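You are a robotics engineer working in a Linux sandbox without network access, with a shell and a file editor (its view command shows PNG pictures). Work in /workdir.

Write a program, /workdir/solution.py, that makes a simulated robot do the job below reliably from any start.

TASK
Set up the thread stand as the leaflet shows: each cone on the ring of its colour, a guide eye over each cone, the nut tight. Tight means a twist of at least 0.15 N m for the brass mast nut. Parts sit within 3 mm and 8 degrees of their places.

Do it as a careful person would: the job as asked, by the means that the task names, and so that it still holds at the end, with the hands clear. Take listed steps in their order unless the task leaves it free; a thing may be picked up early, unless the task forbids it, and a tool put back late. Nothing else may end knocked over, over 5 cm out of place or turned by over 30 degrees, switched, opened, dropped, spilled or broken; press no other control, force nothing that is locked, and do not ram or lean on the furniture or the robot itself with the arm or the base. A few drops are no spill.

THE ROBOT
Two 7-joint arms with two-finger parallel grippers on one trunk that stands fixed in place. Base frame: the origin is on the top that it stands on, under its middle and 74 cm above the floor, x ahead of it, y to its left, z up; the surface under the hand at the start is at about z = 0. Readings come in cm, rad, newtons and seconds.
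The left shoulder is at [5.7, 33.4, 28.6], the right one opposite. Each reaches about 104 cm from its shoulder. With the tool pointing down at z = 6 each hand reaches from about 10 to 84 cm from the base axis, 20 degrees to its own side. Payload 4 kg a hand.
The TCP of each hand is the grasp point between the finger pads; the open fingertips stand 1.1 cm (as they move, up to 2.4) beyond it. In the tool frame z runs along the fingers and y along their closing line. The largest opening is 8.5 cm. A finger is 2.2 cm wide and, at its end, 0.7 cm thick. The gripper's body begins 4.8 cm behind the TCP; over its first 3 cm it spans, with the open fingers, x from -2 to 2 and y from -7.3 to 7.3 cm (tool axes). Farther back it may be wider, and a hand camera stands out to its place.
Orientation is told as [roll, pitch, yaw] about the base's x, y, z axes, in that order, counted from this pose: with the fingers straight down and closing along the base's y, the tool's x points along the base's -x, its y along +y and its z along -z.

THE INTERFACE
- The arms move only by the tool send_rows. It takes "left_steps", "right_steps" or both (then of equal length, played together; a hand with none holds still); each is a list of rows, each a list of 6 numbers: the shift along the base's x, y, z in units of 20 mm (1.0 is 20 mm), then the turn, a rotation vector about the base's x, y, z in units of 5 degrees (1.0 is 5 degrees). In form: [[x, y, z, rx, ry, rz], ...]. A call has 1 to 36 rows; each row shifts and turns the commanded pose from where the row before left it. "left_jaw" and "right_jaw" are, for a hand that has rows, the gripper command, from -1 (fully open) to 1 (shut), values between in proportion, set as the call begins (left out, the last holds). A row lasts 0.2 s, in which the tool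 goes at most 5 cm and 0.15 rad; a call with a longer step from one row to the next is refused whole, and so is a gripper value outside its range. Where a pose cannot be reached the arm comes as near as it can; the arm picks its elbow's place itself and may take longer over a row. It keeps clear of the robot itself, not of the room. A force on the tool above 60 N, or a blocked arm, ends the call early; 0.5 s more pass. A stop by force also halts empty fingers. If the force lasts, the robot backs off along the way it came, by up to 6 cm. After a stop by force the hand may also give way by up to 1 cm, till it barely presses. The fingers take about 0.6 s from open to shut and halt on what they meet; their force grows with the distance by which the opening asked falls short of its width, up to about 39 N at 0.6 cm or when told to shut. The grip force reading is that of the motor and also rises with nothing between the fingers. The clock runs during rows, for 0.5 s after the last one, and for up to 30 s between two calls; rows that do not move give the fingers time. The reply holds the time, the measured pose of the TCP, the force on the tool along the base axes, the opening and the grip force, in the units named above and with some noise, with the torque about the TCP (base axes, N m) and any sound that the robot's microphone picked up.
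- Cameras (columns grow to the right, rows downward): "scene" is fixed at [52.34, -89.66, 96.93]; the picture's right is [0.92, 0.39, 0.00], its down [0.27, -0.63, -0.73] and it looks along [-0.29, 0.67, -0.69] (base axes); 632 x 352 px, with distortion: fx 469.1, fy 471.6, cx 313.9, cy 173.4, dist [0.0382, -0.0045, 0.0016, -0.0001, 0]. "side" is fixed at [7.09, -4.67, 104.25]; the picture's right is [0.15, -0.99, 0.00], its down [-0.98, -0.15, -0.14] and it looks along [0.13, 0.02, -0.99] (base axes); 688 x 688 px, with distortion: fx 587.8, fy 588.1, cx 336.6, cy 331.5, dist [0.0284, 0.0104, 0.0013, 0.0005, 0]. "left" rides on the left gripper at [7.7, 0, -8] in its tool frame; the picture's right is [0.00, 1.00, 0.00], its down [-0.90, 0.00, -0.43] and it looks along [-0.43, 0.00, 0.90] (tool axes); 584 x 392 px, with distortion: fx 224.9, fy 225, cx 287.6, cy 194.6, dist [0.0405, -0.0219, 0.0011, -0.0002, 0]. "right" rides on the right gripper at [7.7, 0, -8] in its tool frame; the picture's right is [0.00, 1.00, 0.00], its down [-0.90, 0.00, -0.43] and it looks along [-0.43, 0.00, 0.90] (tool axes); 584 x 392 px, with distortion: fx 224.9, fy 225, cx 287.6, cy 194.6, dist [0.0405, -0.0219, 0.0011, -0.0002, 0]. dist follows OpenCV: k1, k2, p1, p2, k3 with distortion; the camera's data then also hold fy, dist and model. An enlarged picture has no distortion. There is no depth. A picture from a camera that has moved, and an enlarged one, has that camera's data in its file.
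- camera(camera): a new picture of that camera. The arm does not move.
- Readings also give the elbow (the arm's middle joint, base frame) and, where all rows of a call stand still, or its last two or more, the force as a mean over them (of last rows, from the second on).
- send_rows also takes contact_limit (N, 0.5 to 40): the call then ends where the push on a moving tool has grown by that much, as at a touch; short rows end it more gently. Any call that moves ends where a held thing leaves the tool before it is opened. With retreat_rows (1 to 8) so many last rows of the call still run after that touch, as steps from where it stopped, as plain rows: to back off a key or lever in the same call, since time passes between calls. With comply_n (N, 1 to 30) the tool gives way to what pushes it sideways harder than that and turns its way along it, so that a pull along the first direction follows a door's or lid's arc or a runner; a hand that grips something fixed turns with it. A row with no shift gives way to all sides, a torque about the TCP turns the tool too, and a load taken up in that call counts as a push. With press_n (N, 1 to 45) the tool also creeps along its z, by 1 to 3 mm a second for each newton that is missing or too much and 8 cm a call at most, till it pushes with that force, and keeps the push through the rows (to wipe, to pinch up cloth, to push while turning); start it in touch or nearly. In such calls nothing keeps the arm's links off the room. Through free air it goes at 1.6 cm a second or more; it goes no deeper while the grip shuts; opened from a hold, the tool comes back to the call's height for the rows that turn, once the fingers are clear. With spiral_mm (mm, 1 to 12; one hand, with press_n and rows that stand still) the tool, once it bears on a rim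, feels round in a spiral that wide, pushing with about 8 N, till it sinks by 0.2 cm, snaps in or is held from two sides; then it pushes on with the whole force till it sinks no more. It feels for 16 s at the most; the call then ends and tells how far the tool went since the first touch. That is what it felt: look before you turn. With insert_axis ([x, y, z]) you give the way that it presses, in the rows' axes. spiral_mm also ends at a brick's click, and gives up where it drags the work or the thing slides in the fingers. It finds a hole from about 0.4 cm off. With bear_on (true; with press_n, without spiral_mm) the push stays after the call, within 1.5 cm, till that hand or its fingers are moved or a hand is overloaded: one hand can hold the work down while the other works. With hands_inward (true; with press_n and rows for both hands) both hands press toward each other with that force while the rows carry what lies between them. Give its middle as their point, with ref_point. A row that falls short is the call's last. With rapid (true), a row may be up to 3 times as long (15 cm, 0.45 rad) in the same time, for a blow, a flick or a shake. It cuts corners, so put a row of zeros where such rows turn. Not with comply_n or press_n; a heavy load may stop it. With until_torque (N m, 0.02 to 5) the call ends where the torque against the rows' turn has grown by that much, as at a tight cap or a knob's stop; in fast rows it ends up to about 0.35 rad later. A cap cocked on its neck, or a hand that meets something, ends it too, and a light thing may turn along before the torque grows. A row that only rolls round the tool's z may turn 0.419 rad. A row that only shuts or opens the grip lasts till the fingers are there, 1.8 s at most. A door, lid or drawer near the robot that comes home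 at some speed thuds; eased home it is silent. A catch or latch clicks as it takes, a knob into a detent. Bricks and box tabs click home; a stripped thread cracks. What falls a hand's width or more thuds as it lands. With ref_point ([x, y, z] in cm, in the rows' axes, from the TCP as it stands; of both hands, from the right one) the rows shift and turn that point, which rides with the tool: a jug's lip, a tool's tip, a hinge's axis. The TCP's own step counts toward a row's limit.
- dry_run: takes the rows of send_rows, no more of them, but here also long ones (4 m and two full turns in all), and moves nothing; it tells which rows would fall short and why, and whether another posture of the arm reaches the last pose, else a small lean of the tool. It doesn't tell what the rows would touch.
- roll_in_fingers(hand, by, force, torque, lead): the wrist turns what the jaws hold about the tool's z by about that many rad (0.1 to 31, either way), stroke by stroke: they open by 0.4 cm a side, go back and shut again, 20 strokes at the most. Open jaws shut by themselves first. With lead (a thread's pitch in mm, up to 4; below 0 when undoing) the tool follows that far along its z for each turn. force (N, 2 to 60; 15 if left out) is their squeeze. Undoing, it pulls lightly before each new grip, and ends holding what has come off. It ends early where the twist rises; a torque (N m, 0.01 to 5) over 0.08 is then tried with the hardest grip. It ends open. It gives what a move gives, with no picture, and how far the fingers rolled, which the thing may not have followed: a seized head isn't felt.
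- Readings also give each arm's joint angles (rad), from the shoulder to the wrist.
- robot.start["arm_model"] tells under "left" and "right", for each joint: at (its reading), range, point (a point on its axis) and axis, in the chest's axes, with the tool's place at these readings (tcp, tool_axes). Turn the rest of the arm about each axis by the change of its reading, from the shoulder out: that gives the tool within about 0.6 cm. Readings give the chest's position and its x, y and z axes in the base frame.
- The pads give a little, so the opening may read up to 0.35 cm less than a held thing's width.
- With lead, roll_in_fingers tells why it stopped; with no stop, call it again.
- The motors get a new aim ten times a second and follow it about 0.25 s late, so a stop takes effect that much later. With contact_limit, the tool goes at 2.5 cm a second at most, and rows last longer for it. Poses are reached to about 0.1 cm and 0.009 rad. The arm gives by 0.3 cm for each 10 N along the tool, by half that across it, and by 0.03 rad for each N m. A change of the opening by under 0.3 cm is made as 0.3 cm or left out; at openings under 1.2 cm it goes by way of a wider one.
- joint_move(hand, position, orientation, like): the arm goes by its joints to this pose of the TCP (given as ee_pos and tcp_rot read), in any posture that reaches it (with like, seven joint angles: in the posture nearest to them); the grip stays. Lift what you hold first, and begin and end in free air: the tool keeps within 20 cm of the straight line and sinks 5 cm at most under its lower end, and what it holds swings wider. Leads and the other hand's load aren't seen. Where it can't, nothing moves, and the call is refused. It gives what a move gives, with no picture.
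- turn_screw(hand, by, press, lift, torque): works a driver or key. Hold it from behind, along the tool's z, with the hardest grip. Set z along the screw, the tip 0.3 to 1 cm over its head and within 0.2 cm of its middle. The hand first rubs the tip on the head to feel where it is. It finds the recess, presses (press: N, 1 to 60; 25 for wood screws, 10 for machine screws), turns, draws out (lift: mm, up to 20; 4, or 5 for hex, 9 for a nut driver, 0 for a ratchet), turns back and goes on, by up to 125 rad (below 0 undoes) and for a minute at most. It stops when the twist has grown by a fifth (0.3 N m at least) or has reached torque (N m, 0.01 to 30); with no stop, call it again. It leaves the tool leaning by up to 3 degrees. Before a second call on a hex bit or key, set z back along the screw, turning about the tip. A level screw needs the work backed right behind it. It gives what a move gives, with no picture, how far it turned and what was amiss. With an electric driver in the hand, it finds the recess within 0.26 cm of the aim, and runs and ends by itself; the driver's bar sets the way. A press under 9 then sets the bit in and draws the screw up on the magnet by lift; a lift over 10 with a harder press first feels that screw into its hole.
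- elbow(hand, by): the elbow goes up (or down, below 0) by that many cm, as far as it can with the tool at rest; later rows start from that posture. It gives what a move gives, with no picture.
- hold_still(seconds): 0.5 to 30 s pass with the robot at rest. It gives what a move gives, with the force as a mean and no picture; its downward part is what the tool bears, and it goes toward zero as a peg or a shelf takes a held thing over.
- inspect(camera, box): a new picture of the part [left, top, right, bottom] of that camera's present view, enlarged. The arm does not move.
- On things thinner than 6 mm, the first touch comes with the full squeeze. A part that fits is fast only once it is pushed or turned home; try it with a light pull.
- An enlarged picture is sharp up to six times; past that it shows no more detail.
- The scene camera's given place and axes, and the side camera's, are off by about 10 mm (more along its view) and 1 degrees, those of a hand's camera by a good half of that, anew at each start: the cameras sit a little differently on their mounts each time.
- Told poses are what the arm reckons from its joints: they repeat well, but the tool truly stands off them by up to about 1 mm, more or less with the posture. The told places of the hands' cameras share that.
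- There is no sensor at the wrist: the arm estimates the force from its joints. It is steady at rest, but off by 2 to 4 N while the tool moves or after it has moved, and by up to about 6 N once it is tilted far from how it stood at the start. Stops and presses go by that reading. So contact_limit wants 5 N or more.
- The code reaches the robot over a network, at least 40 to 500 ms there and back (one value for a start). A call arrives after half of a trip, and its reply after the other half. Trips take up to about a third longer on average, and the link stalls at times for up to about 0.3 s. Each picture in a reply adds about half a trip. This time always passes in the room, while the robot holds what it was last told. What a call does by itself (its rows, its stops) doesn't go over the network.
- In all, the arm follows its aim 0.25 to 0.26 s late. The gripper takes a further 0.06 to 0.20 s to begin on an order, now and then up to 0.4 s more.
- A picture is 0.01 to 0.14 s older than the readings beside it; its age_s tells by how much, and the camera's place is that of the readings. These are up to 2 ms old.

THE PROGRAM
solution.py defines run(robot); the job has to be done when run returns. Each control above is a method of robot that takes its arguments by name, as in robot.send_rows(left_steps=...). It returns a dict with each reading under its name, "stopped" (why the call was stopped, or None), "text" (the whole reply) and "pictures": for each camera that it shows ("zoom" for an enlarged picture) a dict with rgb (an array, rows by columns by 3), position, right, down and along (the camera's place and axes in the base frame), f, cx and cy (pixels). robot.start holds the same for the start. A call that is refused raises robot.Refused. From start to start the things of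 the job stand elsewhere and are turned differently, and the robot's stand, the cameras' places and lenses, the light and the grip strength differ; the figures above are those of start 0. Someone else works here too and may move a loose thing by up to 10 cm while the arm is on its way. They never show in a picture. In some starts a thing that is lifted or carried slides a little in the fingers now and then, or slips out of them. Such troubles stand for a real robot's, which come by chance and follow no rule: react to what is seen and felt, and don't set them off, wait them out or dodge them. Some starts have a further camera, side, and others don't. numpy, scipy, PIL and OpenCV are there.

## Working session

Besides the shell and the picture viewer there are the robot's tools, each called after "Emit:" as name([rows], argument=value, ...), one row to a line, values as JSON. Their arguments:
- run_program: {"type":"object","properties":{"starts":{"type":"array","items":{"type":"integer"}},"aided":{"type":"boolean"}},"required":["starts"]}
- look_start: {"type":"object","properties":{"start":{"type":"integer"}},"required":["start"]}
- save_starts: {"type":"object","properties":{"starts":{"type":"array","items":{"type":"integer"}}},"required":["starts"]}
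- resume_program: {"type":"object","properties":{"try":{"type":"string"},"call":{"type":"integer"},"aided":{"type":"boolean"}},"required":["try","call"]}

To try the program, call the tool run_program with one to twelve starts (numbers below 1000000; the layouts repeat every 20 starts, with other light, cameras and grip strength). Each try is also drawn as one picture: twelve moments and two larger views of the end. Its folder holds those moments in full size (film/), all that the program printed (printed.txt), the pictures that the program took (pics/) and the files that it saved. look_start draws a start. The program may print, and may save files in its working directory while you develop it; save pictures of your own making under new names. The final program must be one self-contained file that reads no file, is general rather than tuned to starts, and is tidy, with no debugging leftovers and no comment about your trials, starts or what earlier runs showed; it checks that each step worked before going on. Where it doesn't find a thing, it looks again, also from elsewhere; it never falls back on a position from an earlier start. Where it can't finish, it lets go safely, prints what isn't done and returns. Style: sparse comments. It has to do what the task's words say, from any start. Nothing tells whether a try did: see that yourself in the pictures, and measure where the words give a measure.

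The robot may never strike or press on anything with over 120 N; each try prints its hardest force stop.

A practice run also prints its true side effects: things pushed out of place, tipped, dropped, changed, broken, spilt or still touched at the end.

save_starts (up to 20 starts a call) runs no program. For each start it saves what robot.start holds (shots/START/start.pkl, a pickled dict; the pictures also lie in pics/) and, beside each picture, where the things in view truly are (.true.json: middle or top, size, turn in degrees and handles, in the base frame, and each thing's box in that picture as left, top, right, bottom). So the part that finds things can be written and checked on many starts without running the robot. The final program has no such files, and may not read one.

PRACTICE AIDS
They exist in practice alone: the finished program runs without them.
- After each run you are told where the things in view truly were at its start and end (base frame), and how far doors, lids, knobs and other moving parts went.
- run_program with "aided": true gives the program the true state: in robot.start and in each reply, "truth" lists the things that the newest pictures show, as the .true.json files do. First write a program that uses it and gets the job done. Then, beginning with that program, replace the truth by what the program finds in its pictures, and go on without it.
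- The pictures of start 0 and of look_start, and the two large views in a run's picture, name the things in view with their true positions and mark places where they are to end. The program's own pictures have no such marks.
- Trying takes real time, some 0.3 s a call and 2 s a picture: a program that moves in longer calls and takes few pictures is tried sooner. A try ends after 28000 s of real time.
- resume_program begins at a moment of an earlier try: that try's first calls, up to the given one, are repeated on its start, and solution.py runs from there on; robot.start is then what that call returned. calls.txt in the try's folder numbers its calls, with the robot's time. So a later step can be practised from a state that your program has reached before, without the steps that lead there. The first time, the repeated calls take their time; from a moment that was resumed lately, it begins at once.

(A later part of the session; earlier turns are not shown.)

```bash
cd /workdir/dev/src; cat g_scene.py h_job.py
```

```text
# Knowing where things are

SAFE_HEIGHT = 13.5
AHEAD = np.array([24.0, 0, 0])
YAWS = np.arange(48) * 2 * np.pi / 48
NEAREST_FIRST = np.array(sorted(wrap(YAWS[::4]), key=abs))
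TILES = [[x, y, x + 219, y + 147] for x, y in product((0, 182, 365), (0, 105))]
LOOKOUTS = [[(31, 18, 42, 0, 0), (25, 19, 36, 0, 0.28)],
            [(36, 52, 42, 0.8, 0), (44, 6, 42, 0, 0.2), (8, 14, 36, -1.5, 0.2), (16, 62, 42, 1.5, 0.1), (52, 34, 42, 0, 0.3)]]
CALIBRATION_VIEWS = [(0.7, (1, 9, 33)), (2.1, (-13, -9, 36)), (3.5, (-12, 9, 32)), (4.9, (1, -9, 34))]
LEAST_MATCH = {"base": 0.55, "block": 0.55, "cone": 0.5, "mast": 0.6}


class Scene:
    """What is known of the table, and the ways to look at it."""

    def __init__(self, robot):
        self.rig = Rig(robot)
        self.arms = [Arm(self.rig, name) for name in HANDS]
        self.base, self.base_in_doubt = Thing("base", AHEAD), True
        self.things, self.riders, self.leaflets = [self.base], [], []
        self.arm, self.resting = None, set()
        self.scanned = []

    def obstacles(self, arm=None, without=(), above=0.0):
        posts = [post for thing in self.things if thing not in without for post in thing.posts() if post[4] > above]
        balls = [ball for other in self.arms if arm and other is not arm for ball in other.balls()]
        return Obstacles(ROBOT_POSTS + posts, balls, self.leaflets)

    def cover(self, arm, thing):
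        """What may hide the thing from the arm's camera."""
        around = self.obstacles(without=[thing], above=thing.place[2] + 0.1)
        balls = hand_balls(arm.opening)
        return Obstacles(around.posts, np.c_[arm.place + balls[:, :3] @ arm.axes.T, balls[:, 3]], [])

    def go_to_any(self, arm, poses, margin=2.0):
        """Take the first of the poses that is clear and in reach."""
        poses, obstacles = np.array(poses, float), self.obstacles(arm)
        fit = arm.can_take(poses) & (obstacles.clearance(poses, 8.5) > margin)
        return any(arm.travel(pose, obstacles, floor=SAFE_HEIGHT + 2.5) for pose in poses[fit][:5])

    def rest(self, arm):
        """Park the arm high up, away from the work and from the wall."""
        if arm in self.resting:
            return
        twist = np.clip(arm.to_polar(arm.pose)[3], 1.0, 4.5)
        polar = np.array(list(product((30, 22), arm.side * np.radians([-25, -10, 10, 35, 55, 80, 110]), (42, 54), (twist, 1.5, 3, 4.5), [0])))
        poses = arm.from_polar(polar)
        away = np.linalg.norm(poses[:, :3] - self.base.place, axis=1)
        costs = np.abs(polar[:, 3] - twist) + 2 * np.abs(polar[:, 1] - arm.side) + 0.2 * polar[:, 2] - 0.05 * polar[:, 0]
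        costs -= 0.5 * np.minimum(away, 55) + 2 * np.minimum(self.obstacles(arm).clearance(poses, 8.5), 8)
        if not self.go_to_any(arm, poses[np.argsort(costs)], 3.0):
            raise Trouble(f"the {arm.name} arm has no way out")
        self.resting.add(arm)

    def use(self, arm):
        self.rest(next(other for other in self.arms if other is not arm))
        self.resting.discard(arm)
        self.arm = arm
        if not (arm.calibrated or self.base_in_doubt) and apart(arm.shoulder, self.base.place) < 68:
            arm.calibrated = self.calibrate(arm, self.base, 5.0)
            if not arm.calibrated:
                self.base_in_doubt = True
                raise Trouble("the base was not seen well enough to set the camera by")

    def calibrate(self, arm, thing, span):
        """Fit the camera's true place on the hand to pictures of a thing from four sides; tells whether they agree."""
        views, edges, outline = [], [], OUTLINES[thing.kind]
        turning = 0.1 * (KINDS[thing.kind].period > 0)
        bearing = np.arctan2(*(thing.place - arm.shoulder)[1::-1])
        for twist, offset in sorted(CALIBRATION_VIEWS, reverse=bool(arm.to_polar(arm.pose)[3] > 2.8)):
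            yaws = bearing + arm.side * (twist + np.array([0, 0.3, -0.3]))
            poses = [arm.camera_pose(thing.place + turn_matrix(yaw * UP) @ (offset * np.array([1, mirror, 1])) + rise * UP, yaw)
                     for rise in (0, 7) for mirror in (1, -1) for yaw in yaws]
            if self.go_to_any(arm, poses):
                frame, cover = Frame(thing.place, thing.axes), self.cover(arm, thing)
                view = arm.look_at(frame.points(outline[:, :3]), span)
                frame = fit_outline([view], outline, frame, [span, span, 0.6 * (span < 3), 0, 0, turning * span / 2],
                                    [1, 1, 1.5, 0.02, 0.02, turning], cover)
                dbg("  calibration view", thing.kind, "match %.2f" % frame.match, TRUE(thing, frame))
                if frame.match > LEAST_MATCH.get(thing.kind, 0.62):
                    views.append(view)
                    edges.append(find_edges(view, visible_rows(view, outline, frame, cover), frame, 3))
                    self.note(thing, frame)
                    span = 2.0
        if len(views) < 2:
            return False
        frame, mount, spread = fit_mount(views, edges, Frame(thing.place, thing.axes), turning)
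        dbg("  mount", arm.name, mount[:3], mount[3:] * 1000, len(views), "spread %.2f" % spread, TRUE(thing, frame))
        if spread < 0.6:
            self.note(thing, frame)
            arm.mount = mount
        return spread < 0.6

    def fit(self, arm, thing, span, rise=0.0):
        """Where the thing stands, within `span` cm of where it is thought to, or None."""
        frame, outline = Frame(thing.place, thing.axes), OUTLINES[thing.kind]
        period = KINDS[thing.kind].period
        view = arm.look_at(frame.points(outline[:, :3]), span + 0.5)
        turn = min(period / 2, 0.25 * span if thing.kind == "base" else period)
        depth, rise = (0.3 * (rise > 0.25), rise) if arm.calibrated else (1.2, 1.5)
        frame = fit_outline([view], outline, frame, [span, span, depth, 0, 0, turn],
                            [1, 1, rise, 0, 0, 0.1 * (period > 0)], self.cover(arm, thing))
        dbg("  fit", thing.kind, thing.colour, frame.place, "yaw %.3f match %.2f" % (frame.yaw, frame.match), TRUE(thing, frame))
        if thing.kind == "cone" and cone_colour(view, frame.place + KINDS["cone"].height * UP)[0] != thing.colour:
            return None
        return frame if frame.match > LEAST_MATCH.get(thing.kind, 0.62) else None

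    def note(self, thing, frame):
        if thing is self.base:
            self.move_base(frame.place, frame.yaw)
        else:
            thing.place, thing.yaw = np.r_[frame.place[:2], thing.place[2]], frame.yaw

    def measure(self, arm, thing, span, rise=0.0):
        frame = self.fit(arm, thing, span, rise)
        if frame:
            self.note(thing, frame)
        return frame is not None

    def is_new(self, found, camera):
        room = Obstacles(ROBOT_POSTS, [], self.leaflets)
        if room.gap(np.linspace(found.place + KINDS[found.kind].height * UP, camera, 30)).min() < -1.2:
            return False
        return all(apart(found.place, thing.place) > 0.8 * max(KINDS[thing.kind].radius, KINDS[found.kind].radius) + 1
                   for thing in self.things)

    def scan(self, arm, kinds):
        """Add the things of these kinds that the arm's camera shows from where it is."""
        views = [arm.picture(box) for box in TILES]
        self.scanned += [view.on_level(view.size * CORNERS, KINDS["cone"].height)[:, :2].astype(np.float32) for view in views]
        found = [thing for view in views for kind in kinds for thing in FINDERS[kind](view)]
        refuted = []
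        for thing in sorted(found, key=lambda thing: (-KINDS[thing.kind].height, -thing.score)):
            doubts = sum(other.kind == thing.kind and apart(other.place, thing.place) < 1 for other in refuted)
            if not doubts and self.is_new(thing, views[0].place):
                (self.things if self.measure(arm, thing, 0.8) else refuted).append(thing)

    def is_scanned(self, points):
        return all(any(cv2.pointPolygonTest(area, (x, y), False) >= 0 for area in self.scanned) for x, y, _ in points)

    def look_round(self, place):
        """Bring a camera over the surroundings of a place; gives its arm, or None."""
        for arm in sorted(self.arms, key=lambda arm: apart(arm.shoulder, place) + 25 * (arm in self.resting)):
            self.use(arm)
            poses = [arm.camera_pose(place * [1, 1, 0] + height * UP - back * heading(yaw), yaw, lean)
                     for height, back, lean in ((36, 7, 0), (44, 8, 0), (36, 16, -0.2), (36, -3, 0.3)) for yaw in arm.pose[3] + NEAREST_FIRST]
            if self.go_to_any(arm, poses, 3.0):
                return arm

    def lookouts(self, near):
        """Bring the cameras to one lookout after another; yields the arm that is there."""
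        for lookouts, arm in product(LOOKOUTS, sorted(self.arms, key=lambda arm: apart(arm.shoulder, near))):
            for x, y, z, yaw, lean in lookouts:
                self.use(arm)
                poses = [(x - back, arm.side * y, z, arm.side * (yaw + turn), lean) for back in (0, 6) for turn in (0, 0.6, 1.2)]
                dbg("lookout", arm.name, x, y)
                if self.go_to_any(arm, poses, 4.0):
                    yield arm

    def move_base(self, place, yaw):
        """Note a new pose of the base, for it and for what is fitted on it."""
        old_place, turn = self.base.place, wrap(yaw - self.base.yaw, THIRD)
        for thing in (self.base, *self.riders):
            thing.place = place * [1, 1, 0] + turn_matrix(turn * UP) @ (thing.place - old_place)
            thing.yaw += turn

    def spot_base(self, arm):
        """Whether the arm's camera shows the base, where it was or anywhere else."""
        known = Thing("base", self.base.place, self.base.yaw)
        for guess in (*sorted(find_bases(arm.picture()), key=lambda base: -base.score), known):
            self.move_base(guess.place, guess.yaw)
            if self.measure(arm, self.base, 1.5):
                return True
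        return False

    def find_base(self):
        doubted, self.base_in_doubt = self.base.place, True
        arm = self.look_round(doubted)
        if not (arm and self.spot_base(arm) or any(self.spot_base(arm) for arm in self.lookouts(doubted))):
            raise Trouble("the base was not found")
        self.base_in_doubt = False

    def all_of(self, kind):
        return [thing for thing in self.things if thing.kind == kind]

    def find_leaflets(self, near):
        views = [View(self.rig.call("camera", camera=name)["pictures"][name]) for name in self.rig.robot.start["pictures"]]
        leaflet, score = find_leaflet(views, near)
        dbg("leaflet", np.array(leaflet), "%.2f" % score, TRUE_LEAFLET(leaflet))
        if score > 0.8:
            self.leaflets = [leaflet] + [other for other in self.leaflets if apart(other, leaflet) > LEAFLET_WIDTH / 2]


# Handling parts

LEANS = np.radians([0, 8, 15, 22, 29, 36, 44, -8, -15, -22, -30])
SPARE_OPENING = 1.6
TOUCH = 7.0
CARRY_HEIGHT = 4.5

# Search spans and freedoms for a held part that sits as it was taken, or that has slid.
AS_TAKEN = {"": ([0.3, 0.2, 0, 0, 0, 0], [0.3, 0.3, 0.15, 0.01, 0.03, 0]),
            "washer": ([0.3, 0.2, 0, 0, 0, 0, 0.08], [0.3, 0.3, 0.008, 0.004, 0.004, 0, 0.1]),
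            "guide": ([0.3, 0.2, 0, 0, 0, 0.2], [0.3, 0.3, 0.15, 0.01, 0.03, 0.05]),
            "mast": ([0.1, 0.1, 0, 0, 0.012, 0], [0.04, 0.1, 0.02, 0.01, 0.02, 0])}
SLID = ([0.5, 0, 0.6, 0, 0.25, 0], [0, 0, 0.15, 0, 0.03, 0])


def grip_poses(kind, place, yaws, lean):
    """Poses in which the fingertips hold an upright part; a leaning hand takes it nearer to their lower corner."""
    part = KINDS[kind]
    offset = (0.8 if part.height < 1 else 0.6) * np.clip(lean / 0.25, -1, 1)
    poses = np.zeros((len(yaws), 5))
    poses[:, 3], poses[:, 4] = yaws, lean
    tips = place + (part.tips + (1.1 - abs(offset)) * abs(np.sin(lean))) * UP
    poses[:, :3] = tips - tool_axes(poses) @ [-offset, 0, finger_reach(part.width)]
    return poses


def lift_from(kind, place):
    """How far the hand goes up from a grip at this place for the fingers to clear the part, and the part all else."""
    return max(SAFE_HEIGHT - place[2], KINDS[kind].height - KINDS[kind].tips + 2.5, 5.0)


def load_balls(kind, below):
    """Balls about the TCP that fill a part whose foot hangs `below` under it."""
    ring = circle([0, 0, 0.5 - below], KINDS[kind].radius, 10)
    core = np.linspace([0, 0, 1.2 - below], [0, 0, 0], 6)
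    return np.vstack([np.c_[ring, np.full(10, 0.5)], np.c_[core, np.full(6, 1.2)]])


def best_apart(costs, most):
    """Indices of the lowest finite costs, no two of them close together round the circle."""
    picks = []
    for k in np.argsort(costs):
        if np.isfinite(costs[k]) and len(picks) < most and all(abs(wrap(k - other, len(costs))) > 3 for other in picks):
            picks.append(k)
    return picks


class Handler(Scene):
    """Picks up, carries and puts down upright parts."""

    def __init__(self, robot):
        super().__init__(robot)
        self.held = self.hold = self.lean = self.origin = None
        self.way_out = 0.0
        self.vacated, self.last_seen = [], []
        self.setbacks = Counter()

    def stance_costs(self, arm, thing, lean, without=()):
        """For each of YAWS past the thing's own, the cost of holding it where it stands."""
        poses = grip_poses(thing.kind, thing.place, thing.yaw + YAWS, lean)
        lift = lift_from(thing.kind, thing.place)
        column = np.concatenate([raised(poses, rise) for rise in (0, 1.5, 3.5, lift / 2, lift)])
        obstacles = self.obstacles(without=[thing, *without], above=thing.place[2] + 0.1)
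        gap = obstacles.clearance(column, KINDS[thing.kind].width + SPARE_OPENING).reshape(5, -1).min(0)
        reach = arm.reach_margin(column).reshape(5, -1).min(0)
        parked = Obstacles([], [ball for other in self.resting - {arm} for ball in other.balls()], [])
        twist = arm.to_polar(poses)[:, 3]
        costs = 4 * np.maximum(1.5 - gap, 0) + 0.3 * np.maximum(4 - gap, 0) + np.maximum(3 - reach, 0)
        costs += 3 * ((twist - 2.85) / 2.7) ** 4 + 4 * self.setbacks[(arm, lean, *thing.place // 2)]
        costs += 0.6 * np.maximum(3 - parked.clearance(raised(poses, lift + 4), 8.5), 0)
        return np.where((gap > 0.1) & (reach > 0) & arm.can_take(poses), costs, np.inf)

    def note_setback(self, arm, lean, place):
        self.setbacks[(arm, lean, *place // 2)] += 1

    def transfers(self, thing, seat, leans=LEANS):
        """Ways (cost, arm, lean, yaw) to pick the thing up so that it can be put at the seat, the best first."""
        period = KINDS[thing.kind].period or YAWS[1]
        pairs = np.where(np.abs(wrap(YAWS[:, None] - YAWS, period)) < 0.01, 0, np.inf)
        if thing.kind == "mast":
            pairs[np.abs(wrap(YAWS, SIXTH)) > 0.01] = np.inf
        ways = []
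        for arm, lean in product(self.arms, leans):
            picks = self.stance_costs(arm, thing, lean)
            if np.isfinite(picks).any():
                twists = [arm.to_polar(grip_poses(end.kind, end.place, end.yaw + YAWS, lean))[:, 3] for end in (thing, seat)]
                costs = pairs + self.stance_costs(arm, seat, lean, [thing]) + 0.3 * np.abs(twists[0][:, None] - twists[1])
                costs = costs.min(1) + picks + max(9 * lean, -14 * lean) + 1.5 * (arm in self.resting)
                costs += 0.2 * np.abs(twists[0] - arm.to_polar(arm.pose)[3])
                ways += [(costs[k], arm, lean, thing.yaw + YAWS[k]) for k in best_apart(costs, 3)]
        return sorted(ways, key=lambda way: way[0])

    def free_spots(self, thing):
        """Places with room for the thing, where parts have stood or round the base; near and roomy ones first."""
        spots = np.vstack([*self.vacated, *(circle(self.base.place, radius, 24) for radius in (15, 19, 23))])
        gaps = self.obstacles(without=[thing]).gap(spots + 0.3 * UP) - KINDS[thing.kind].radius
        costs = 0.1 * np.linalg.norm(spots[:, :2] - thing.place[:2], axis=1) - np.minimum(gaps, 4)
        costs[:len(self.vacated)] -= 2
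        return [Thing(thing.kind, spots[k], thing.yaw, thing.colour) for k in np.argsort(costs) if gaps[k] > 1.0]

    def relays(self, thing, seat, leans):
        """Ways (cost, transfers, spot) to move the thing to a spot from which it can go to the seat, the best first."""
        relays = []
        for spot in self.free_spots(thing)[:30]:
            second = self.transfers(spot, seat, leans)
            first = second and self.transfers(thing, spot)
            if first:
                relays.append((first[0][0] + second[0][0] + 3, first, spot))
        return sorted(relays, key=lambda relay: relay[0])

    def look_down_on(self, arm, thing, load=(), yaws=YAWS, lean=0.0, turn=0.0):
        """Bring the camera straight over a thing, with the hand turned by about `turn`."""
        camera = thing.place * [1, 1, 0] + max(thing.place[2] + KINDS[thing.kind].height + 16.5, SAFE_HEIGHT + 11) * UP
        poses = np.array([arm.camera_pose(camera, yaw, lean) for yaw in yaws])
        obstacles = self.obstacles(arm, [self.held])
        turning = np.abs(arm.to_polar(poses)[:, 3] - arm.to_polar(arm.pose)[3] - turn)
        costs = np.where(arm.can_take(poses) & (obstacles.clearance(poses, arm.opening, load) > 1.5), turning, np.inf)
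        return any(arm.travel(poses[k], obstacles, load, floor=poses[k, 2]) for k in best_apart(costs, 3))

    def seen_from_above(self, arm, thing, test):
        """Whether the test passes in one of three views down on the thing."""
        return any(self.look_down_on(arm, thing, turn=turn) and test(arm, thing) for turn in (0, 1.5, -3))

    def forget(self, thing):
        self.things = [other for other in self.things if other is not thing and (thing.kind, other.kind) != ("mast", "block")]
        self.last_seen.append(thing.place)

    def lose(self, thing, how="is not where it was"):
        self.forget(thing)
        raise Trouble(f"the {thing.kind} {how}")

    def hover_over(self, thing, ways):
        """Bring a hand over the thing in the first of the ways that its arm can go; gives that way."""
        lift = lift_from(thing.kind, thing.place)
        for cost, arm, lean, yaw in ways[:8]:
            self.use(arm)
            if not arm.mount.any() and thing.kind != "mast":
                self.calibrate(arm, thing, 1.5)
            grip = grip_poses(thing.kind, thing.place, [yaw], lean)[0]
            dbg("pick", thing.kind, thing.place, arm.name, np.degrees([lean, yaw]), "cost %.1f" % cost)
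            if arm.travel(raised(grip, lift), self.obstacles(arm), floor=SAFE_HEIGHT + 2.5,
                          then=raised(grip, np.linspace(lift, 0, 4)[:, None]), opening=KINDS[thing.kind].width + SPARE_OPENING):
                self.way_out = grip[2] + lift
                return arm, lean, yaw
            self.note_setback(arm, lean, thing.place)
        raise Trouble(f"no arm gets to the {thing.kind}")

    def pick(self, thing, ways):
        """Take the thing and lift it; gives the arm that holds it."""
        kind, planned = KINDS[thing.kind], thing.place
        arm, lean, yaw = self.hover_over(thing, ways)
        lift = lift_from(thing.kind, thing.place)
        if thing.kind == "mast" and not self.fit(arm, thing, 0.3):
            self.lose(thing)
        for rise, span in ((min(lift, kind.height - kind.tips + 1.5), 1.5), (0, 0.5)):
            if thing.kind != "mast" and not self.measure(arm, thing, span):
                self.note_setback(arm, lean, thing.place)
                self.lose(thing)
            if apart(thing.place, planned) > 1.0:
                raise Trouble(f"the {thing.kind} has been moved")
            grip = grip_poses(thing.kind, thing.place, [yaw], lean)[0]
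            if rise:
                arm.slide(raised(grip, lift))
            if not arm.slide(raised(grip, rise), contact_limit=TOUCH):
                self.note_setback(arm, lean, thing.place)
                raise Trouble(f"the hand met something on its way to the {thing.kind}")
        arm.set_jaws(kind.width - kind.squeeze)
        if arm.emptied:
            arm.set_jaws(kind.width - kind.squeeze)
        dbg("  gripped", arm.opening, arm.read("grasp_force"))
        if not kind.narrowest < arm.opening < kind.width + 0.5:
            arm.set_jaws(kind.width + SPARE_OPENING)
            self.note_setback(arm, lean, thing.place)
            raise Trouble(f"the fingers got no hold of the {thing.kind}")
        self.held, self.lean, self.origin = thing, lean, replace(thing)
        self.hold = Frame((thing.place - arm.place) @ arm.axes,
                          arm.axes.T @ turn_matrix((thing.yaw if kind.period == THIRD else yaw) * UP))
        if thing.kind == "washer":
            self.hold.axes[:, 1] *= 1 - kind.squeeze / kind.width
        self.vacated += [thing.place] * int(thing.place[2] == 0)
        arm.shift_to(grip[2] + CARRY_HEIGHT, 0.9)
        if thing.kind == "washer":
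            self.check_hold(arm, look=True)
        else:
            self.confirm_hold(arm)
        return arm

    def cover(self, arm, thing):
        if self.held:
            self.held.place = self.held_frame(arm).place
        return super().cover(arm, thing)

    def held_frame(self, arm):
        return Frame(arm.place + arm.axes @ self.hold.place, arm.axes @ self.hold.axes)

    def check_hold(self, arm, look=False):
        self.held.place = self.held_frame(arm).place
        doubtful, arm.emptied = look or arm.emptied, False
        if arm.opening < KINDS[self.held.kind].narrowest or doubtful and not self.measure_hold(arm):
            thing, self.held = self.held, None
            DROP(self, arm, thing)
            arm.set_jaws(KINDS[thing.kind].width + SPARE_OPENING)
            self.note_setback(arm, self.lean, thing.place * [1, 1, 0])
            self.lose(thing, "slipped out of the fingers")

    def confirm_hold(self, arm):
        self.check_hold(arm)
        if not self.measure_hold(arm):
            raise Trouble(f"the {self.held.kind} does not sit right in the fingers")

    def measure_hold(self, arm):
        """See how the part sits in the fingers now; a poor picture leaves what a clear one has shown."""
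        thing, guess = self.held, self.held_frame(arm)
        kind, outline = KINDS[thing.kind], OUTLINES["held mast" if thing.kind == "mast" else thing.kind]
        if thing.kind == "mast":
            views = [arm.look_at(guess.points(np.array([[0, 0, z]])), margin) for z, margin in ((1.0, 2.5), (MAST_LENGTH - 1, 2.0))]
        else:
            views = [arm.look_at(guess.points(outline[:, :3]), 0.8)]
        best, (span, freedom) = Frame(guess.place, guess.axes), AS_TAKEN.get(thing.kind, AS_TAKEN[""])
        for more_span, more_freedom in ((0, 0), np.pad(SLID, ((0, 0), (0, len(span) - 6)))):
            frame = fit_outline(views, outline, guess, np.add(span, more_span), np.add(freedom, more_freedom),
                                self.cover(arm, thing), kind.tips + 0.4)
            dbg("  hold", thing.kind, (frame.place - guess.place) @ guess.axes, turn_between(guess.axes / np.linalg.norm(guess.axes, axis=0), frame.axes / np.linalg.norm(frame.axes, axis=0)) @ guess.axes * 1000, "sq %.2f" % (np.linalg.norm(frame.axes[:, 1]) * kind.width), "match %.2f" % frame.match, TRUE(thing, frame))
            between_fingers = (guess.place - frame.place) @ guess.axes[:, 2] < kind.height - kind.tips - 0.1
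            if between_fingers and frame.match > best.match + 0.08:
                best = frame
            if best.match > 0.88:
                break
        if best.match > max(LEAST_MATCH.get(thing.kind, 0.62), self.hold.match - 0.25):
            self.hold = Frame((best.place - arm.place) @ arm.axes, arm.axes.T @ best.axes, best.match)
        # The bright mast hardly shows against a pale ground; the opening tells that it is there.
        return thing.kind == "mast" or self.hold.match > 0 and best.match > 0.5

    def pose_for(self, arm, seat, yaw=None):
        """The hand's pose that stands the held part upright at the seat, turned as near to `yaw` as it may be."""
        pose = np.r_[0, 0, 0, arm.pose[3] if yaw is None else yaw, 0]
        pose[4] = np.arctan2(self.hold.axes[0, 2], -self.hold.axes[2, 2])
        period = KINDS[seat.kind].period
        if period:
            pose[3] += wrap(seat.yaw - Frame(pose[:3], tool_axes(pose) @ self.hold.axes).yaw, period)
        pose[:3] = seat.place - tool_axes(pose) @ self.hold.place
        return pose

    def let_down(self, arm, route, obstacles, load, lowest):
        """The route lowered wherever the table is known to be free, so that a part that slips has not far to fall."""
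        path = np.vstack([arm.pose, route])
        heights = path[:, 2].copy()
        free = np.array([0 < k < len(route) and self.is_scanned(circle(pose[:3], 7, 8)) for k, pose in enumerate(path)])
        for z in np.arange(lowest, heights.max())[::-1]:
            trial = at_height(path, np.minimum(path[:, 2], z))
            free &= (obstacles.clearance(trial, arm.opening, load) > 2.5) & (arm.reach_margin(trial) > 1)
            heights[free] = trial[free, 2]
        rows_apart = np.abs(np.arange(len(path)) - np.arange(len(path))[:, None])
        path = at_height(path, np.minimum(path[:, 2], (heights - 3 * np.maximum(rows_apart - 1, 0)).max(1)))
        moving = np.abs(wrap(np.diff(path, axis=0))).max(1) > 0.002
        dbg("    let down", path[1:][moving, 2] - lowest + CARRY_HEIGHT)
        return path[1:][moving] if moving.any() else route

    def carry(self, arm, seat, above=CARRY_HEIGHT):
        """Bring the held part over the seat."""
        thing, lift = self.held, lift_from(seat.kind, seat.place)
        costs = self.stance_costs(arm, seat, self.lean, [thing])
        poses = np.array([self.pose_for(arm, seat, seat.yaw + yaw) for yaw in YAWS])
        costs = costs[np.round((poses[:, 3] - seat.yaw) / YAWS[1]).astype(int) % len(YAWS)]
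        costs += 0.3 * np.abs(arm.to_polar(poses)[:, 3] - arm.to_polar(arm.pose)[3]) + np.abs(poses[:, 3] - seat.yaw - YAWS)
        below = poses[0, 2] - seat.place[2]
        obstacles, load = self.obstacles(arm, [thing]), load_balls(seat.kind, below)
        for k in best_apart(costs, 4):
            arrived = arm.travel(raised(poses[k], above), obstacles, load, floor=SAFE_HEIGHT + below,
                                 then=raised(poses[k], np.linspace(0, lift, 4)[:, None]),
                                 reshape=lambda route: self.let_down(arm, route, obstacles, load, CARRY_HEIGHT + below))
            self.check_hold(arm)
            if arrived:
                self.way_out = poses[k, 2] + lift
                return True
        self.note_setback(arm, self.lean, seat.place)
        return False

    def let_go(self, arm):
        """Open the fingers where the part stands and go straight up."""
        thing, self.held = self.held, None
        arm.set_jaws(KINDS[thing.kind].width + 1.2)
        self.back_out()

    def back_out(self):
        if self.way_out > self.arm.pose[2]:
            self.arm.shift_to(self.way_out)
        self.way_out = 0.0

    def put_aside(self, arm, spots):
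        """Stand the held part on the table at the first of the spots that the arm gets to."""
        thing = self.held
        spot = next((spot for spot in spots[:30] if self.carry(arm, spot)), None)
        if not spot:
            raise Trouble(f"there is no place to put the {thing.kind} down")
        seen = self.measure_hold(arm)
        pose = self.pose_for(arm, spot)
        arm.slide(np.r_[pose[:2], arm.pose[2], pose[3:]])
        if arm.slide(raised(pose, 1.5), contact_limit=TOUCH):
            arm.slide(raised(pose, -0.05), 0.3, contact_limit=TOUCH)
        self.check_hold(arm)
        self.let_go(arm)
        thing.place, thing.yaw = spot.place, spot.yaw
        if not seen:
            self.forget(thing)
```

```bash
cd /workdir/dev/src; cat i_job.py y_dbg.py
```

```text
# The job

ATTEMPTS = 8
NUT_TORQUE, NUT_LEAD = 0.22, 1.0
NUT_START = 2.3


@dataclass(eq=False)
class Step:
    """A part, the kind of thing that takes it, its seat in that thing's frame, and how far it slides on."""
    kind: str
    host: str
    seat: np.ndarray
    entry: float
    colour: str = ""
    part: Thing = None

    def __str__(self):
        return f"{self.colour} {self.kind}".strip()


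class Job(Handler):
    def __init__(self, robot):
        super().__init__(robot)
        self.steps = [Step("washer", "base", pin + DISC_TOP * UP, 4.0) for pin in PINS]
        self.steps += [Step("holder", "base", pin + 2.2 * UP, 3.2) for pin in PINS]
        self.steps += [Step("cone", "base", pin + 2.2 * UP, 3.4) for pin in PINS]
        self.steps += [Step("mast", "base", SOCKET_FLOOR * UP, SOCKET_TOP - SOCKET_FLOOR),
                       Step("guide", "mast", MAST_SHOULDER * UP, MAST_LENGTH - MAST_SHOULDER),
                       Step("nut", "guide", NUT_START * UP, MAST_LENGTH - MAST_SHOULDER - NUT_START)]
        self.tight = self.square = False

    def fitted(self, kind):
        return self.base if kind == "base" else next(step.part for step in self.steps if step.kind == kind)

    def loose(self, kind, colour=""):
        return [thing for thing in self.all_of(kind) if thing not in self.riders and colour in ("", thing.colour)]

    def missing(self):
        wanted = [(step.kind, step.colour) for step in self.steps if not step.part]
        return {kind for kind, colour in wanted if len(self.loose(kind, colour)) < wanted.count((kind, colour))}

    def seat_of(self, step):
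        host = self.fitted(step.host)
        return Thing(step.kind, host.place + host.axes @ step.seat, host.yaw, step.colour)

    def tick_off(self, step, part):
        step.part = part
        self.riders.append(part)

    def undone(self):
        return ([f"fitting the {step}" for step in self.steps if not step.part] + ["tightening the nut"] * (not self.tight)
                + ["setting the guide's eyes over the cones"] * (not self.square))

    def scan_for_missing(self, arm):
        """Scan from where the arm is; tells whether all parts are known now."""
        self.scan(arm, sorted("block" if kind == "mast" else kind for kind in self.missing() | {"cone"}))
        if not self.all_of("mast"):
            self.things += [Thing("mast", block.place + MAST_FOOT_IN_BLOCK * UP) for block in self.all_of("block")[:1]]
        return not self.missing()

    def search(self):
        return any(self.scan_for_missing(arm) for arm in self.lookouts(self.base.place))

    def first_glance(self):
        bases = [base for picture in self.rig.robot.start["pictures"].values() for base in find_bases(View(picture))]
        if bases:
            best = max(bases, key=lambda base: base.score)
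            self.move_base(best.place, best.yaw)
            self.base_in_doubt = False
        self.find_leaflets(self.base.place)

    def get_ready(self):
        if self.base_in_doubt:
            self.find_base()
        arm = min(self.arms, key=lambda arm: apart(arm.shoulder, self.base.place))
        self.use(arm)
        view = arm.look_at(circle(self.base.place, DISC_RADIUS), 1.0)
        colours = [ring_colour(view, self.base.place + self.base.axes @ pin + DISC_TOP * UP) for pin in PINS]
        dbg("rings", colours)
        if sorted(colours) != sorted(RING_COLOURS):
            self.base_in_doubt = True
            raise Trouble("the rings' colours could not be told")
        for step, colour in zip((step for step in self.steps if step.kind == "cone"), colours):
            step.colour = colour
        self.search()
        self.find_leaflets(self.base.place)
        return True

    def check_seats(self, kind):
        """A part that has slipped out may have fallen on to a seat."""
        arm = self.look_round(self.base.place)
        for step in self.steps:
            if arm and step.kind == kind and not step.part and self.sits(arm, self.seat_of(step)):
                self.things.append(self.seat_of(step))
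                self.tick_off(step, self.things[-1])
                dbg("  found on its seat:", str(step))

    def take_stock(self, step):
        """Find again what has been moved or lost."""
        if self.base_in_doubt:
            self.find_base()
        while self.last_seen:
            arm = self.look_round(self.last_seen.pop())
            if arm:
                self.scan_for_missing(arm)
        if step.kind in self.missing():
            self.check_seats(step.kind)
        if step.kind in self.missing():
            self.search()
        if not (step.part or self.loose(step.kind, step.colour)):
            raise Trouble(f"no {step} was found")
        if step.kind == "mast" and not step.part:
            mast = self.loose("mast")[0]
            arms = sorted(self.arms, key=lambda arm: apart(arm.shoulder, mast.place) + 15 * (arm in self.resting))
            if not any(self.use(arm) or self.look_down_on(arm, mast) and self.measure(arm, mast, 1.2) for arm in arms):
                self.lose(mast)

    def sight_seat(self, arm, step):
        """The seat as the camera of the carrying hand sees it."""
        host = self.fitted(step.host)
        frame = self.fit(arm, host, 0.5, 0.2 * (step.host == "base")) or self.fit(arm, host, 2.5, 0.2)
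        if not frame:
            return None
        self.move_base(self.base.place + frame.place - host.place, frame.yaw if host is self.base else self.base.yaw)
        host.yaw = frame.yaw
        return Thing(step.kind, frame.points(step.seat[None])[0], frame.yaw, step.colour)

    def insert(self, arm, step):
        """Put the held part on its seat, over which it hangs; gives the seat."""
        if step.host != "base":
            self.look_down_on(arm, self.fitted("mast"), load_balls(step.kind, 4), arm.pose[3:4], arm.pose[4])
        seat = self.sight_seat(arm, step)
        if not seat:
            self.base_in_doubt = True
            raise Trouble(f"the {step.host} is not where it was")
        self.confirm_hold(arm)
        pose = self.pose_for(arm, seat)
        arm.slide(np.r_[pose[:2], arm.pose[2], pose[3:]])
        for attempt in range(3):
            if not arm.slide(raised(pose, step.entry + 1.0), **({} if attempt else {"contact_limit": TOUCH})):
                self.check_hold(arm)
                raise Trouble(f"the {step} met something on its way")
            if step.host == "base":
                seat = self.sight_seat(arm, step) or seat
            self.confirm_hold(arm)
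            pose = self.pose_for(arm, seat)
            arm.slide(raised(pose, step.entry + 0.4), 0.3)
            arm.slide(raised(pose, -0.3), 0.25, contact_limit=TOUCH)
            self.check_hold(arm)
            if attempt and self.held.place[2] > seat.place[2] + 0.25:
                arm.feel_down(3, 8)
                self.check_hold(arm)
            dbg("  inserted: short %.2f" % (self.held.place[2] - seat.place[2]), "F", arm.read("contact_force"))
            if self.held.place[2] < seat.place[2] + 0.25:
                return seat
            PEEK(self, arm, "stuck")
            arm.shift_to(pose[2] + step.entry + 1.0, 0.5)
        raise Trouble(f"the {step} does not go on")

    def sits(self, arm, thing):
        frame = self.fit(arm, thing, 0.5, 0.3)
        return bool(frame) and np.abs(frame.place - thing.place).max() < 0.3

    def is_seated(self, arm, thing):
        return self.sits(arm, thing) or self.seen_from_above(arm, thing, self.sits)

    def fit_part(self, step):
        STATE(self, step)
        self.take_stock(step)
        if step.part:
            return True
        seat, leans = self.seat_of(step), LEANS if step.host == "base" else LEANS[:1]
        options = [(thing, self.transfers(thing, seat, leans)) for thing in self.loose(step.kind, step.colour)]
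        thing, ways = min(options, key=lambda option: option[1][0][0] if option[1] else np.inf)
        if not ways or ways[0][0] > 12:
            relays = self.relays(thing, seat, leans)
            if relays and (not ways or relays[0][0] < ways[0][0]):
                self.put_aside(self.pick(thing, relays[0][1]), [spot for _, _, spot in relays])
                return False
        arm = self.pick(thing, ways)
        if not self.carry(arm, seat, max(CARRY_HEIGHT, step.entry + 1.5)):
            raise Trouble(f"the {arm.name} arm does not get the {step} to its seat")
        seat = self.insert(arm, step)
        thing.place, thing.yaw = seat.place, seat.yaw
        if step.kind == "nut":
            self.held = None
            self.screw_down(arm)
        else:
            self.let_go(arm)
            if not self.is_seated(arm, thing):
                self.lose(thing, "does not sit in its place")
        self.tick_off(step, thing)
        return True

    def reach_for(self, arm, thing):
        """Bring the open fingers round a part on top of the mast; gives the hand's pose there."""
        costs = self.stance_costs(arm, thing, 0, [self.fitted(kind) for kind in ("mast", "guide", "nut")])
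        costs += np.abs(wrap(thing.yaw + YAWS - arm.pose[3]))
        _, _, yaw = self.hover_over(thing, [(0, arm, 0, thing.yaw + YAWS[k]) for k in best_apart(costs, 3)])
        grip = grip_poses(thing.kind, thing.place, [yaw], 0)[0]
        if not arm.slide(grip, contact_limit=TOUCH):
            raise Trouble(f"the hand met something on its way to the {thing.kind}")
        return grip

    def screw_down(self, arm):
        """Run the nut down until it takes the torque, and go up; the fingers are round it."""
        STATE(self, "screw down")
        for _ in range(5):
            reply = self.rig.call("roll_in_fingers", hand=arm.name, by=31, force=20, torque=NUT_TORQUE, lead=NUT_LEAD)
            dbg("  roll", arm.place, arm.read("tcp_rot"), reply["text"][reply["text"].find("fingers rolled"):].replace("\n", "; "))
            arm.resync()
            PEEK(self, arm, "rolled")
            self.tight = "torque asked" in (reply["stopped"] or "")
            if self.tight:
                break
        self.back_out()

    def confirm_nut(self, step):
        """The nut has to have taken the torque and to sit on the guide; else it is turned on, or fitted anew."""
        STATE(self, "confirm nut")
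        if not step.part:
            self.fit_part(step)
            return False
        arm, nut = self.arm, step.part
        nut.place = self.fitted("guide").place + KINDS["guide"].height * UP
        self.tight = self.tight and self.is_seated(arm, nut)
        if self.tight:
            return True
        nut.place = nut.place + 0.35 * UP
        frame = self.look_down_on(arm, nut) and self.fit(arm, nut, 0.6, 0.4)
        if not frame:
            step.part = None
            self.riders.remove(nut)
            self.lose(nut, "is not on the mast")
        nut.place = frame.place
        self.reach_for(arm, nut)
        self.screw_down(arm)
        return False

    def square_up(self):
        """Tightening turns mast and guide to the end of their play: turn them back by the guide's hub."""
        STATE(self, "square up")
        arm, guide = self.arm, self.fitted("guide")
        if not self.seen_from_above(arm, guide, lambda arm, guide: self.measure(arm, guide, 0.6, 0.3)):
            raise Trouble("the guide was not seen on the mast")
        error = wrap(guide.yaw - self.base.yaw, THIRD)
        dbg("  guide is off by %.1f deg" % np.degrees(error))
        self.square = abs(error) < np.radians(2.2)
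        if not self.square:
            grip = self.reach_for(arm, guide)
            arm.set_jaws(KINDS["guide"].width - 0.3)
            arm.follow(grip - np.linspace(0, 0.85 * error, 5)[1:, None] * np.eye(5)[3])
            arm.set_jaws(KINDS["guide"].width + SPARE_OPENING)
            self.back_out()
        return self.square

    def recover(self):
        """Get the hand up and empty."""
        if self.arm:
            self.back_out()
        if self.held:
            self.check_hold(self.arm)
            self.note_setback(self.arm, self.lean, self.origin.place)
            self.put_aside(self.arm, [self.origin, *self.free_spots(self.held)])

    def keep_at(self, action, *arguments):
        """Repeat an action until it tells that it is done."""
        for _ in range(ATTEMPTS):
            try:
                self.recover()
                if action(*arguments):
                    return
            except Trouble as trouble:
                dbg("TROUBLE", trouble)
                print(f"Trying again: {trouble}.")
        raise Trouble("too many attempts failed")

    def clear_hands(self):
        for arm in self.arms:
            self.rest(arm)
        return True


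def run(robot):
    job = Job(SPY(robot))
    try:
        RESTORE(job) or job.first_glance()
        RESTORED() or job.keep_at(job.get_ready)
        for step in job.steps:
            if not step.part:
                job.keep_at(job.fit_part, step)
        job.keep_at(job.confirm_nut, job.steps[-1])
        job.keep_at(job.square_up)
    except Trouble as trouble:
        print(f"Giving up: {trouble}.")
    try:
        job.keep_at(job.clear_hands)
    except Trouble:
        print("The hands could not be got clear.")
    print("Not done: " + ", ".join(job.undone()) + "." if job.undone() else "The thread stand is set up.")
    dbg("END", job.undone(), job.rig.readings["t"], FINAL(job))




import pickle, time, builtins, traceback
_LOG = open("dbg.txt", "w")
_ST = dict(truth=[], n=0, calls=0, t0=time.time())
def dbg(*a):
    builtins.print(*[np.array2string(np.asarray(x, float), precision=2, suppress_small=True, separator=",", max_line_width=999).replace(" ", "") if isinstance(x, np.ndarray) else x for x in a], file=_LOG, flush=True)
KEEP = False
def FEAT(*a): pass
def DRY(arm, reply):
    if "fall short" in reply["text"]: dbg("    dry", arm.name, reply["text"][reply["text"].find("("):][:120])
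def SPY(robot):
    class Rec:
        Refused = robot.Refused; start = robot.start
        def __getattr__(s, k):
            def f(**kw):
                _ST["calls"] += 1
                r = getattr(robot, k)(**kw)
                if r.get("truth") and r.get("pictures"): _ST["truth"] = r["truth"]; _watch(r)
                _ST["last"] = r
                return r
            return f
    _ST["truth"] = _ST["first"] = robot.start.get("truth") or []
    _ST["known"] = [(t["name"], t["centre"]) for t in _ST["first"]]
    return Rec()
def _watch(r):
    for t in r["truth"]:
        c = np.array(t["centre"])
        if any(t["name"].endswith(v) for v in _NAMES.values()) and not any(n == t["name"] and np.linalg.norm(c - p) < 0.5 for n, p in _ST["known"]):
            if c[2] - t["size"][2] / 2 < 1.0 or t["tilt"] > 8: dbg("TRUTH new place", t["name"], c, "tilt", t["tilt"], "yaw", t["yaw"], "c%d" % _ST["calls"])
            _ST["known"].append((t["name"], c))
def FINAL(job): return ""
_NAMES = {'washer': 'felt washer', 'holder': 'cone holder', 'cone': 'thread cone', 'guide': 'thread guide', 'nut': 'brass mast nut', 'block': 'mast block', 'base': 'stand base', 'mast': 'stand mast'}
def TRUE(thing, frame):
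    tag = "#%d c%d" % (_ST["n"], _ST["calls"])
    ts = [t for t in _ST["truth"] if t["name"].endswith(_NAMES[thing.kind])]
    if not ts: return tag
    mid = frame.points(np.array([[0, 0, {"base": 2.7}.get(thing.kind, KINDS[thing.kind].height / 2)]]))[0]
    t = min(ts, key=lambda t: np.linalg.norm(mid - t["centre"]))
    return tag + " true-err " + str(np.round(mid - t["centre"], 2).tolist()) + (" %.1f" % np.degrees(wrap(frame.yaw - np.radians(t["yaw"] + 90), KINDS[thing.kind].period)) if KINDS[thing.kind].period else "")
def TRUE_LEAFLET(l):
    ts = [t for t in _ST["first"] + _ST["truth"] if t["name"] == "leaflet"]
    if not ts: return ""
    t = min(ts, key=lambda t: apart(t["centre"], l)); yaw = np.radians(t["yaw"] + 90); c = np.array(t["centre"]) - 9.65 * heading(yaw)
    return "true-err " + str(np.round(np.array(l) - [c[0], c[1], yaw], 2).tolist())
def SHOW(views, visible, fitted, edges):
    _ST["n"] += 1
    pickle.dump(dict(views=[dict({k: x for k, x in vars(v).items() if k != "rgb"}, png=cv2.imencode(".png", v.rgb.round().astype(np.uint8))[1]) for v in views], place=fitted.place, axes=fitted.axes, rows=visible, match=fitted.match), open("fit%03d.pkl" % _ST["n"], "wb")) if KEEP else None
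    for i, (v, rows, (pts, px, n)) in enumerate(zip(views, visible, edges)):
        im = v.rgb.clip(0, 255).astype(np.uint8).copy()
        for u in v.project(fitted.points(rows[:, :3])): cv2.circle(im, tuple(np.round(u * 16).astype(int)), 18, (0, 120, 255), -1, cv2.LINE_AA, 4)
        uv = v.project(fitted.points(pts))
        for u, r in zip(uv, ((uv - px) * n).sum(1)): cv2.circle(im, tuple(np.round(u * 16).astype(int)), 20, (0, 255, 0) if abs(r) < 1.2 else (255, 0, 0), -1, cv2.LINE_AA, 4)
        cv2.imwrite("fit%03d%s.jpg" % (_ST["n"], "ab"[i]), im[:, :, ::-1])
def PEEK(job, arm, tag):
    _ST["n"] += 1
    v = arm.look_at(arm.place + 2 * arm.axes[:, 2], 5)
    cv2.imwrite("fit%03da.jpg" % _ST["n"], v.rgb.clip(0, 255).astype(np.uint8)[:, :, ::-1])
    dbg("  peek", tag, "#%d c%d" % (_ST["n"], _ST["calls"]), [(t["name"][-6:], t["centre"], t["yaw"]) for t in _ST["truth"] if apart(t["centre"], arm.place) < 3])
def DROP(job, arm, thing):
    dbg("DROP", thing.kind, arm.place, _ST["last"]["text"][-300:])
    for k in range(2):
        _ST["n"] += 1
        v = arm.picture() if k == 0 else View(job.rig.call("camera", camera="scene")["pictures"]["scene"])
        cv2.imwrite("fit%03da.jpg" % _ST["n"], v.rgb.clip(0, 255).astype(np.uint8)[:, :, ::-1]); dbg("  picture #%d" % _ST["n"])

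_SAVED = None
def _plain(t): return None if t is None else dict(vars(t))
def STATE(job, step):
    dbg("STEP", str(step), job.rig.readings["t"], "c%d" % _ST["calls"], "real %.0f" % (time.time() - _ST["t0"]))
    idx = lambda t: job.things.index(t) if t in job.things else None
    pickle.dump(dict(things=[_plain(t) for t in job.things], base=idx(job.base), parts=[(idx(s.part), s.colour) for s in job.steps], leaflets=job.leaflets, extra={k: getattr(job, k) for k in ("way_out", "scanned", "vacated", "last_seen", "tight", "base_in_doubt")}, arm=job.arm.name, calls=_ST["calls"],
                     arms=[(a.mount, a.calibrated, a.aim, a.aim_axes, a in job.resting, {k: v for k, v in a.lens.items() if k != "rgb"}) for a in job.arms]), open("state%d.pkl" % _ST["calls"], "wb"))
def RESTORED(): return bool(_SAVED)
def RESTORE(job):
    if not _SAVED: return False
    import base64
    d = pickle.loads(base64.b64decode(_SAVED))
    job.things = [Thing(**t) for t in d["things"]]; job.base = job.things[d["base"]]; job.leaflets = d["leaflets"]; _ST["calls"] = d["calls"]
    for s, (i, c) in zip(job.steps, d["parts"]): s.part, s.colour = None if i is None else job.things[i], c
    for a, (m, c, aim, ax, r, lens) in zip(job.arms, d["arms"]):
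        a.mount, a.calibrated, a.aim, a.aim_axes, a.lens = m, c, aim, ax, dict(lens, rgb=np.zeros((392, 584, 3)))
        if r: job.resting.add(a)
        if a.name == d["arm"]: job.arm = a
    vars(job).update(d["extra"]); job.riders = [s.part for s in job.steps if s.part]
    return True
```

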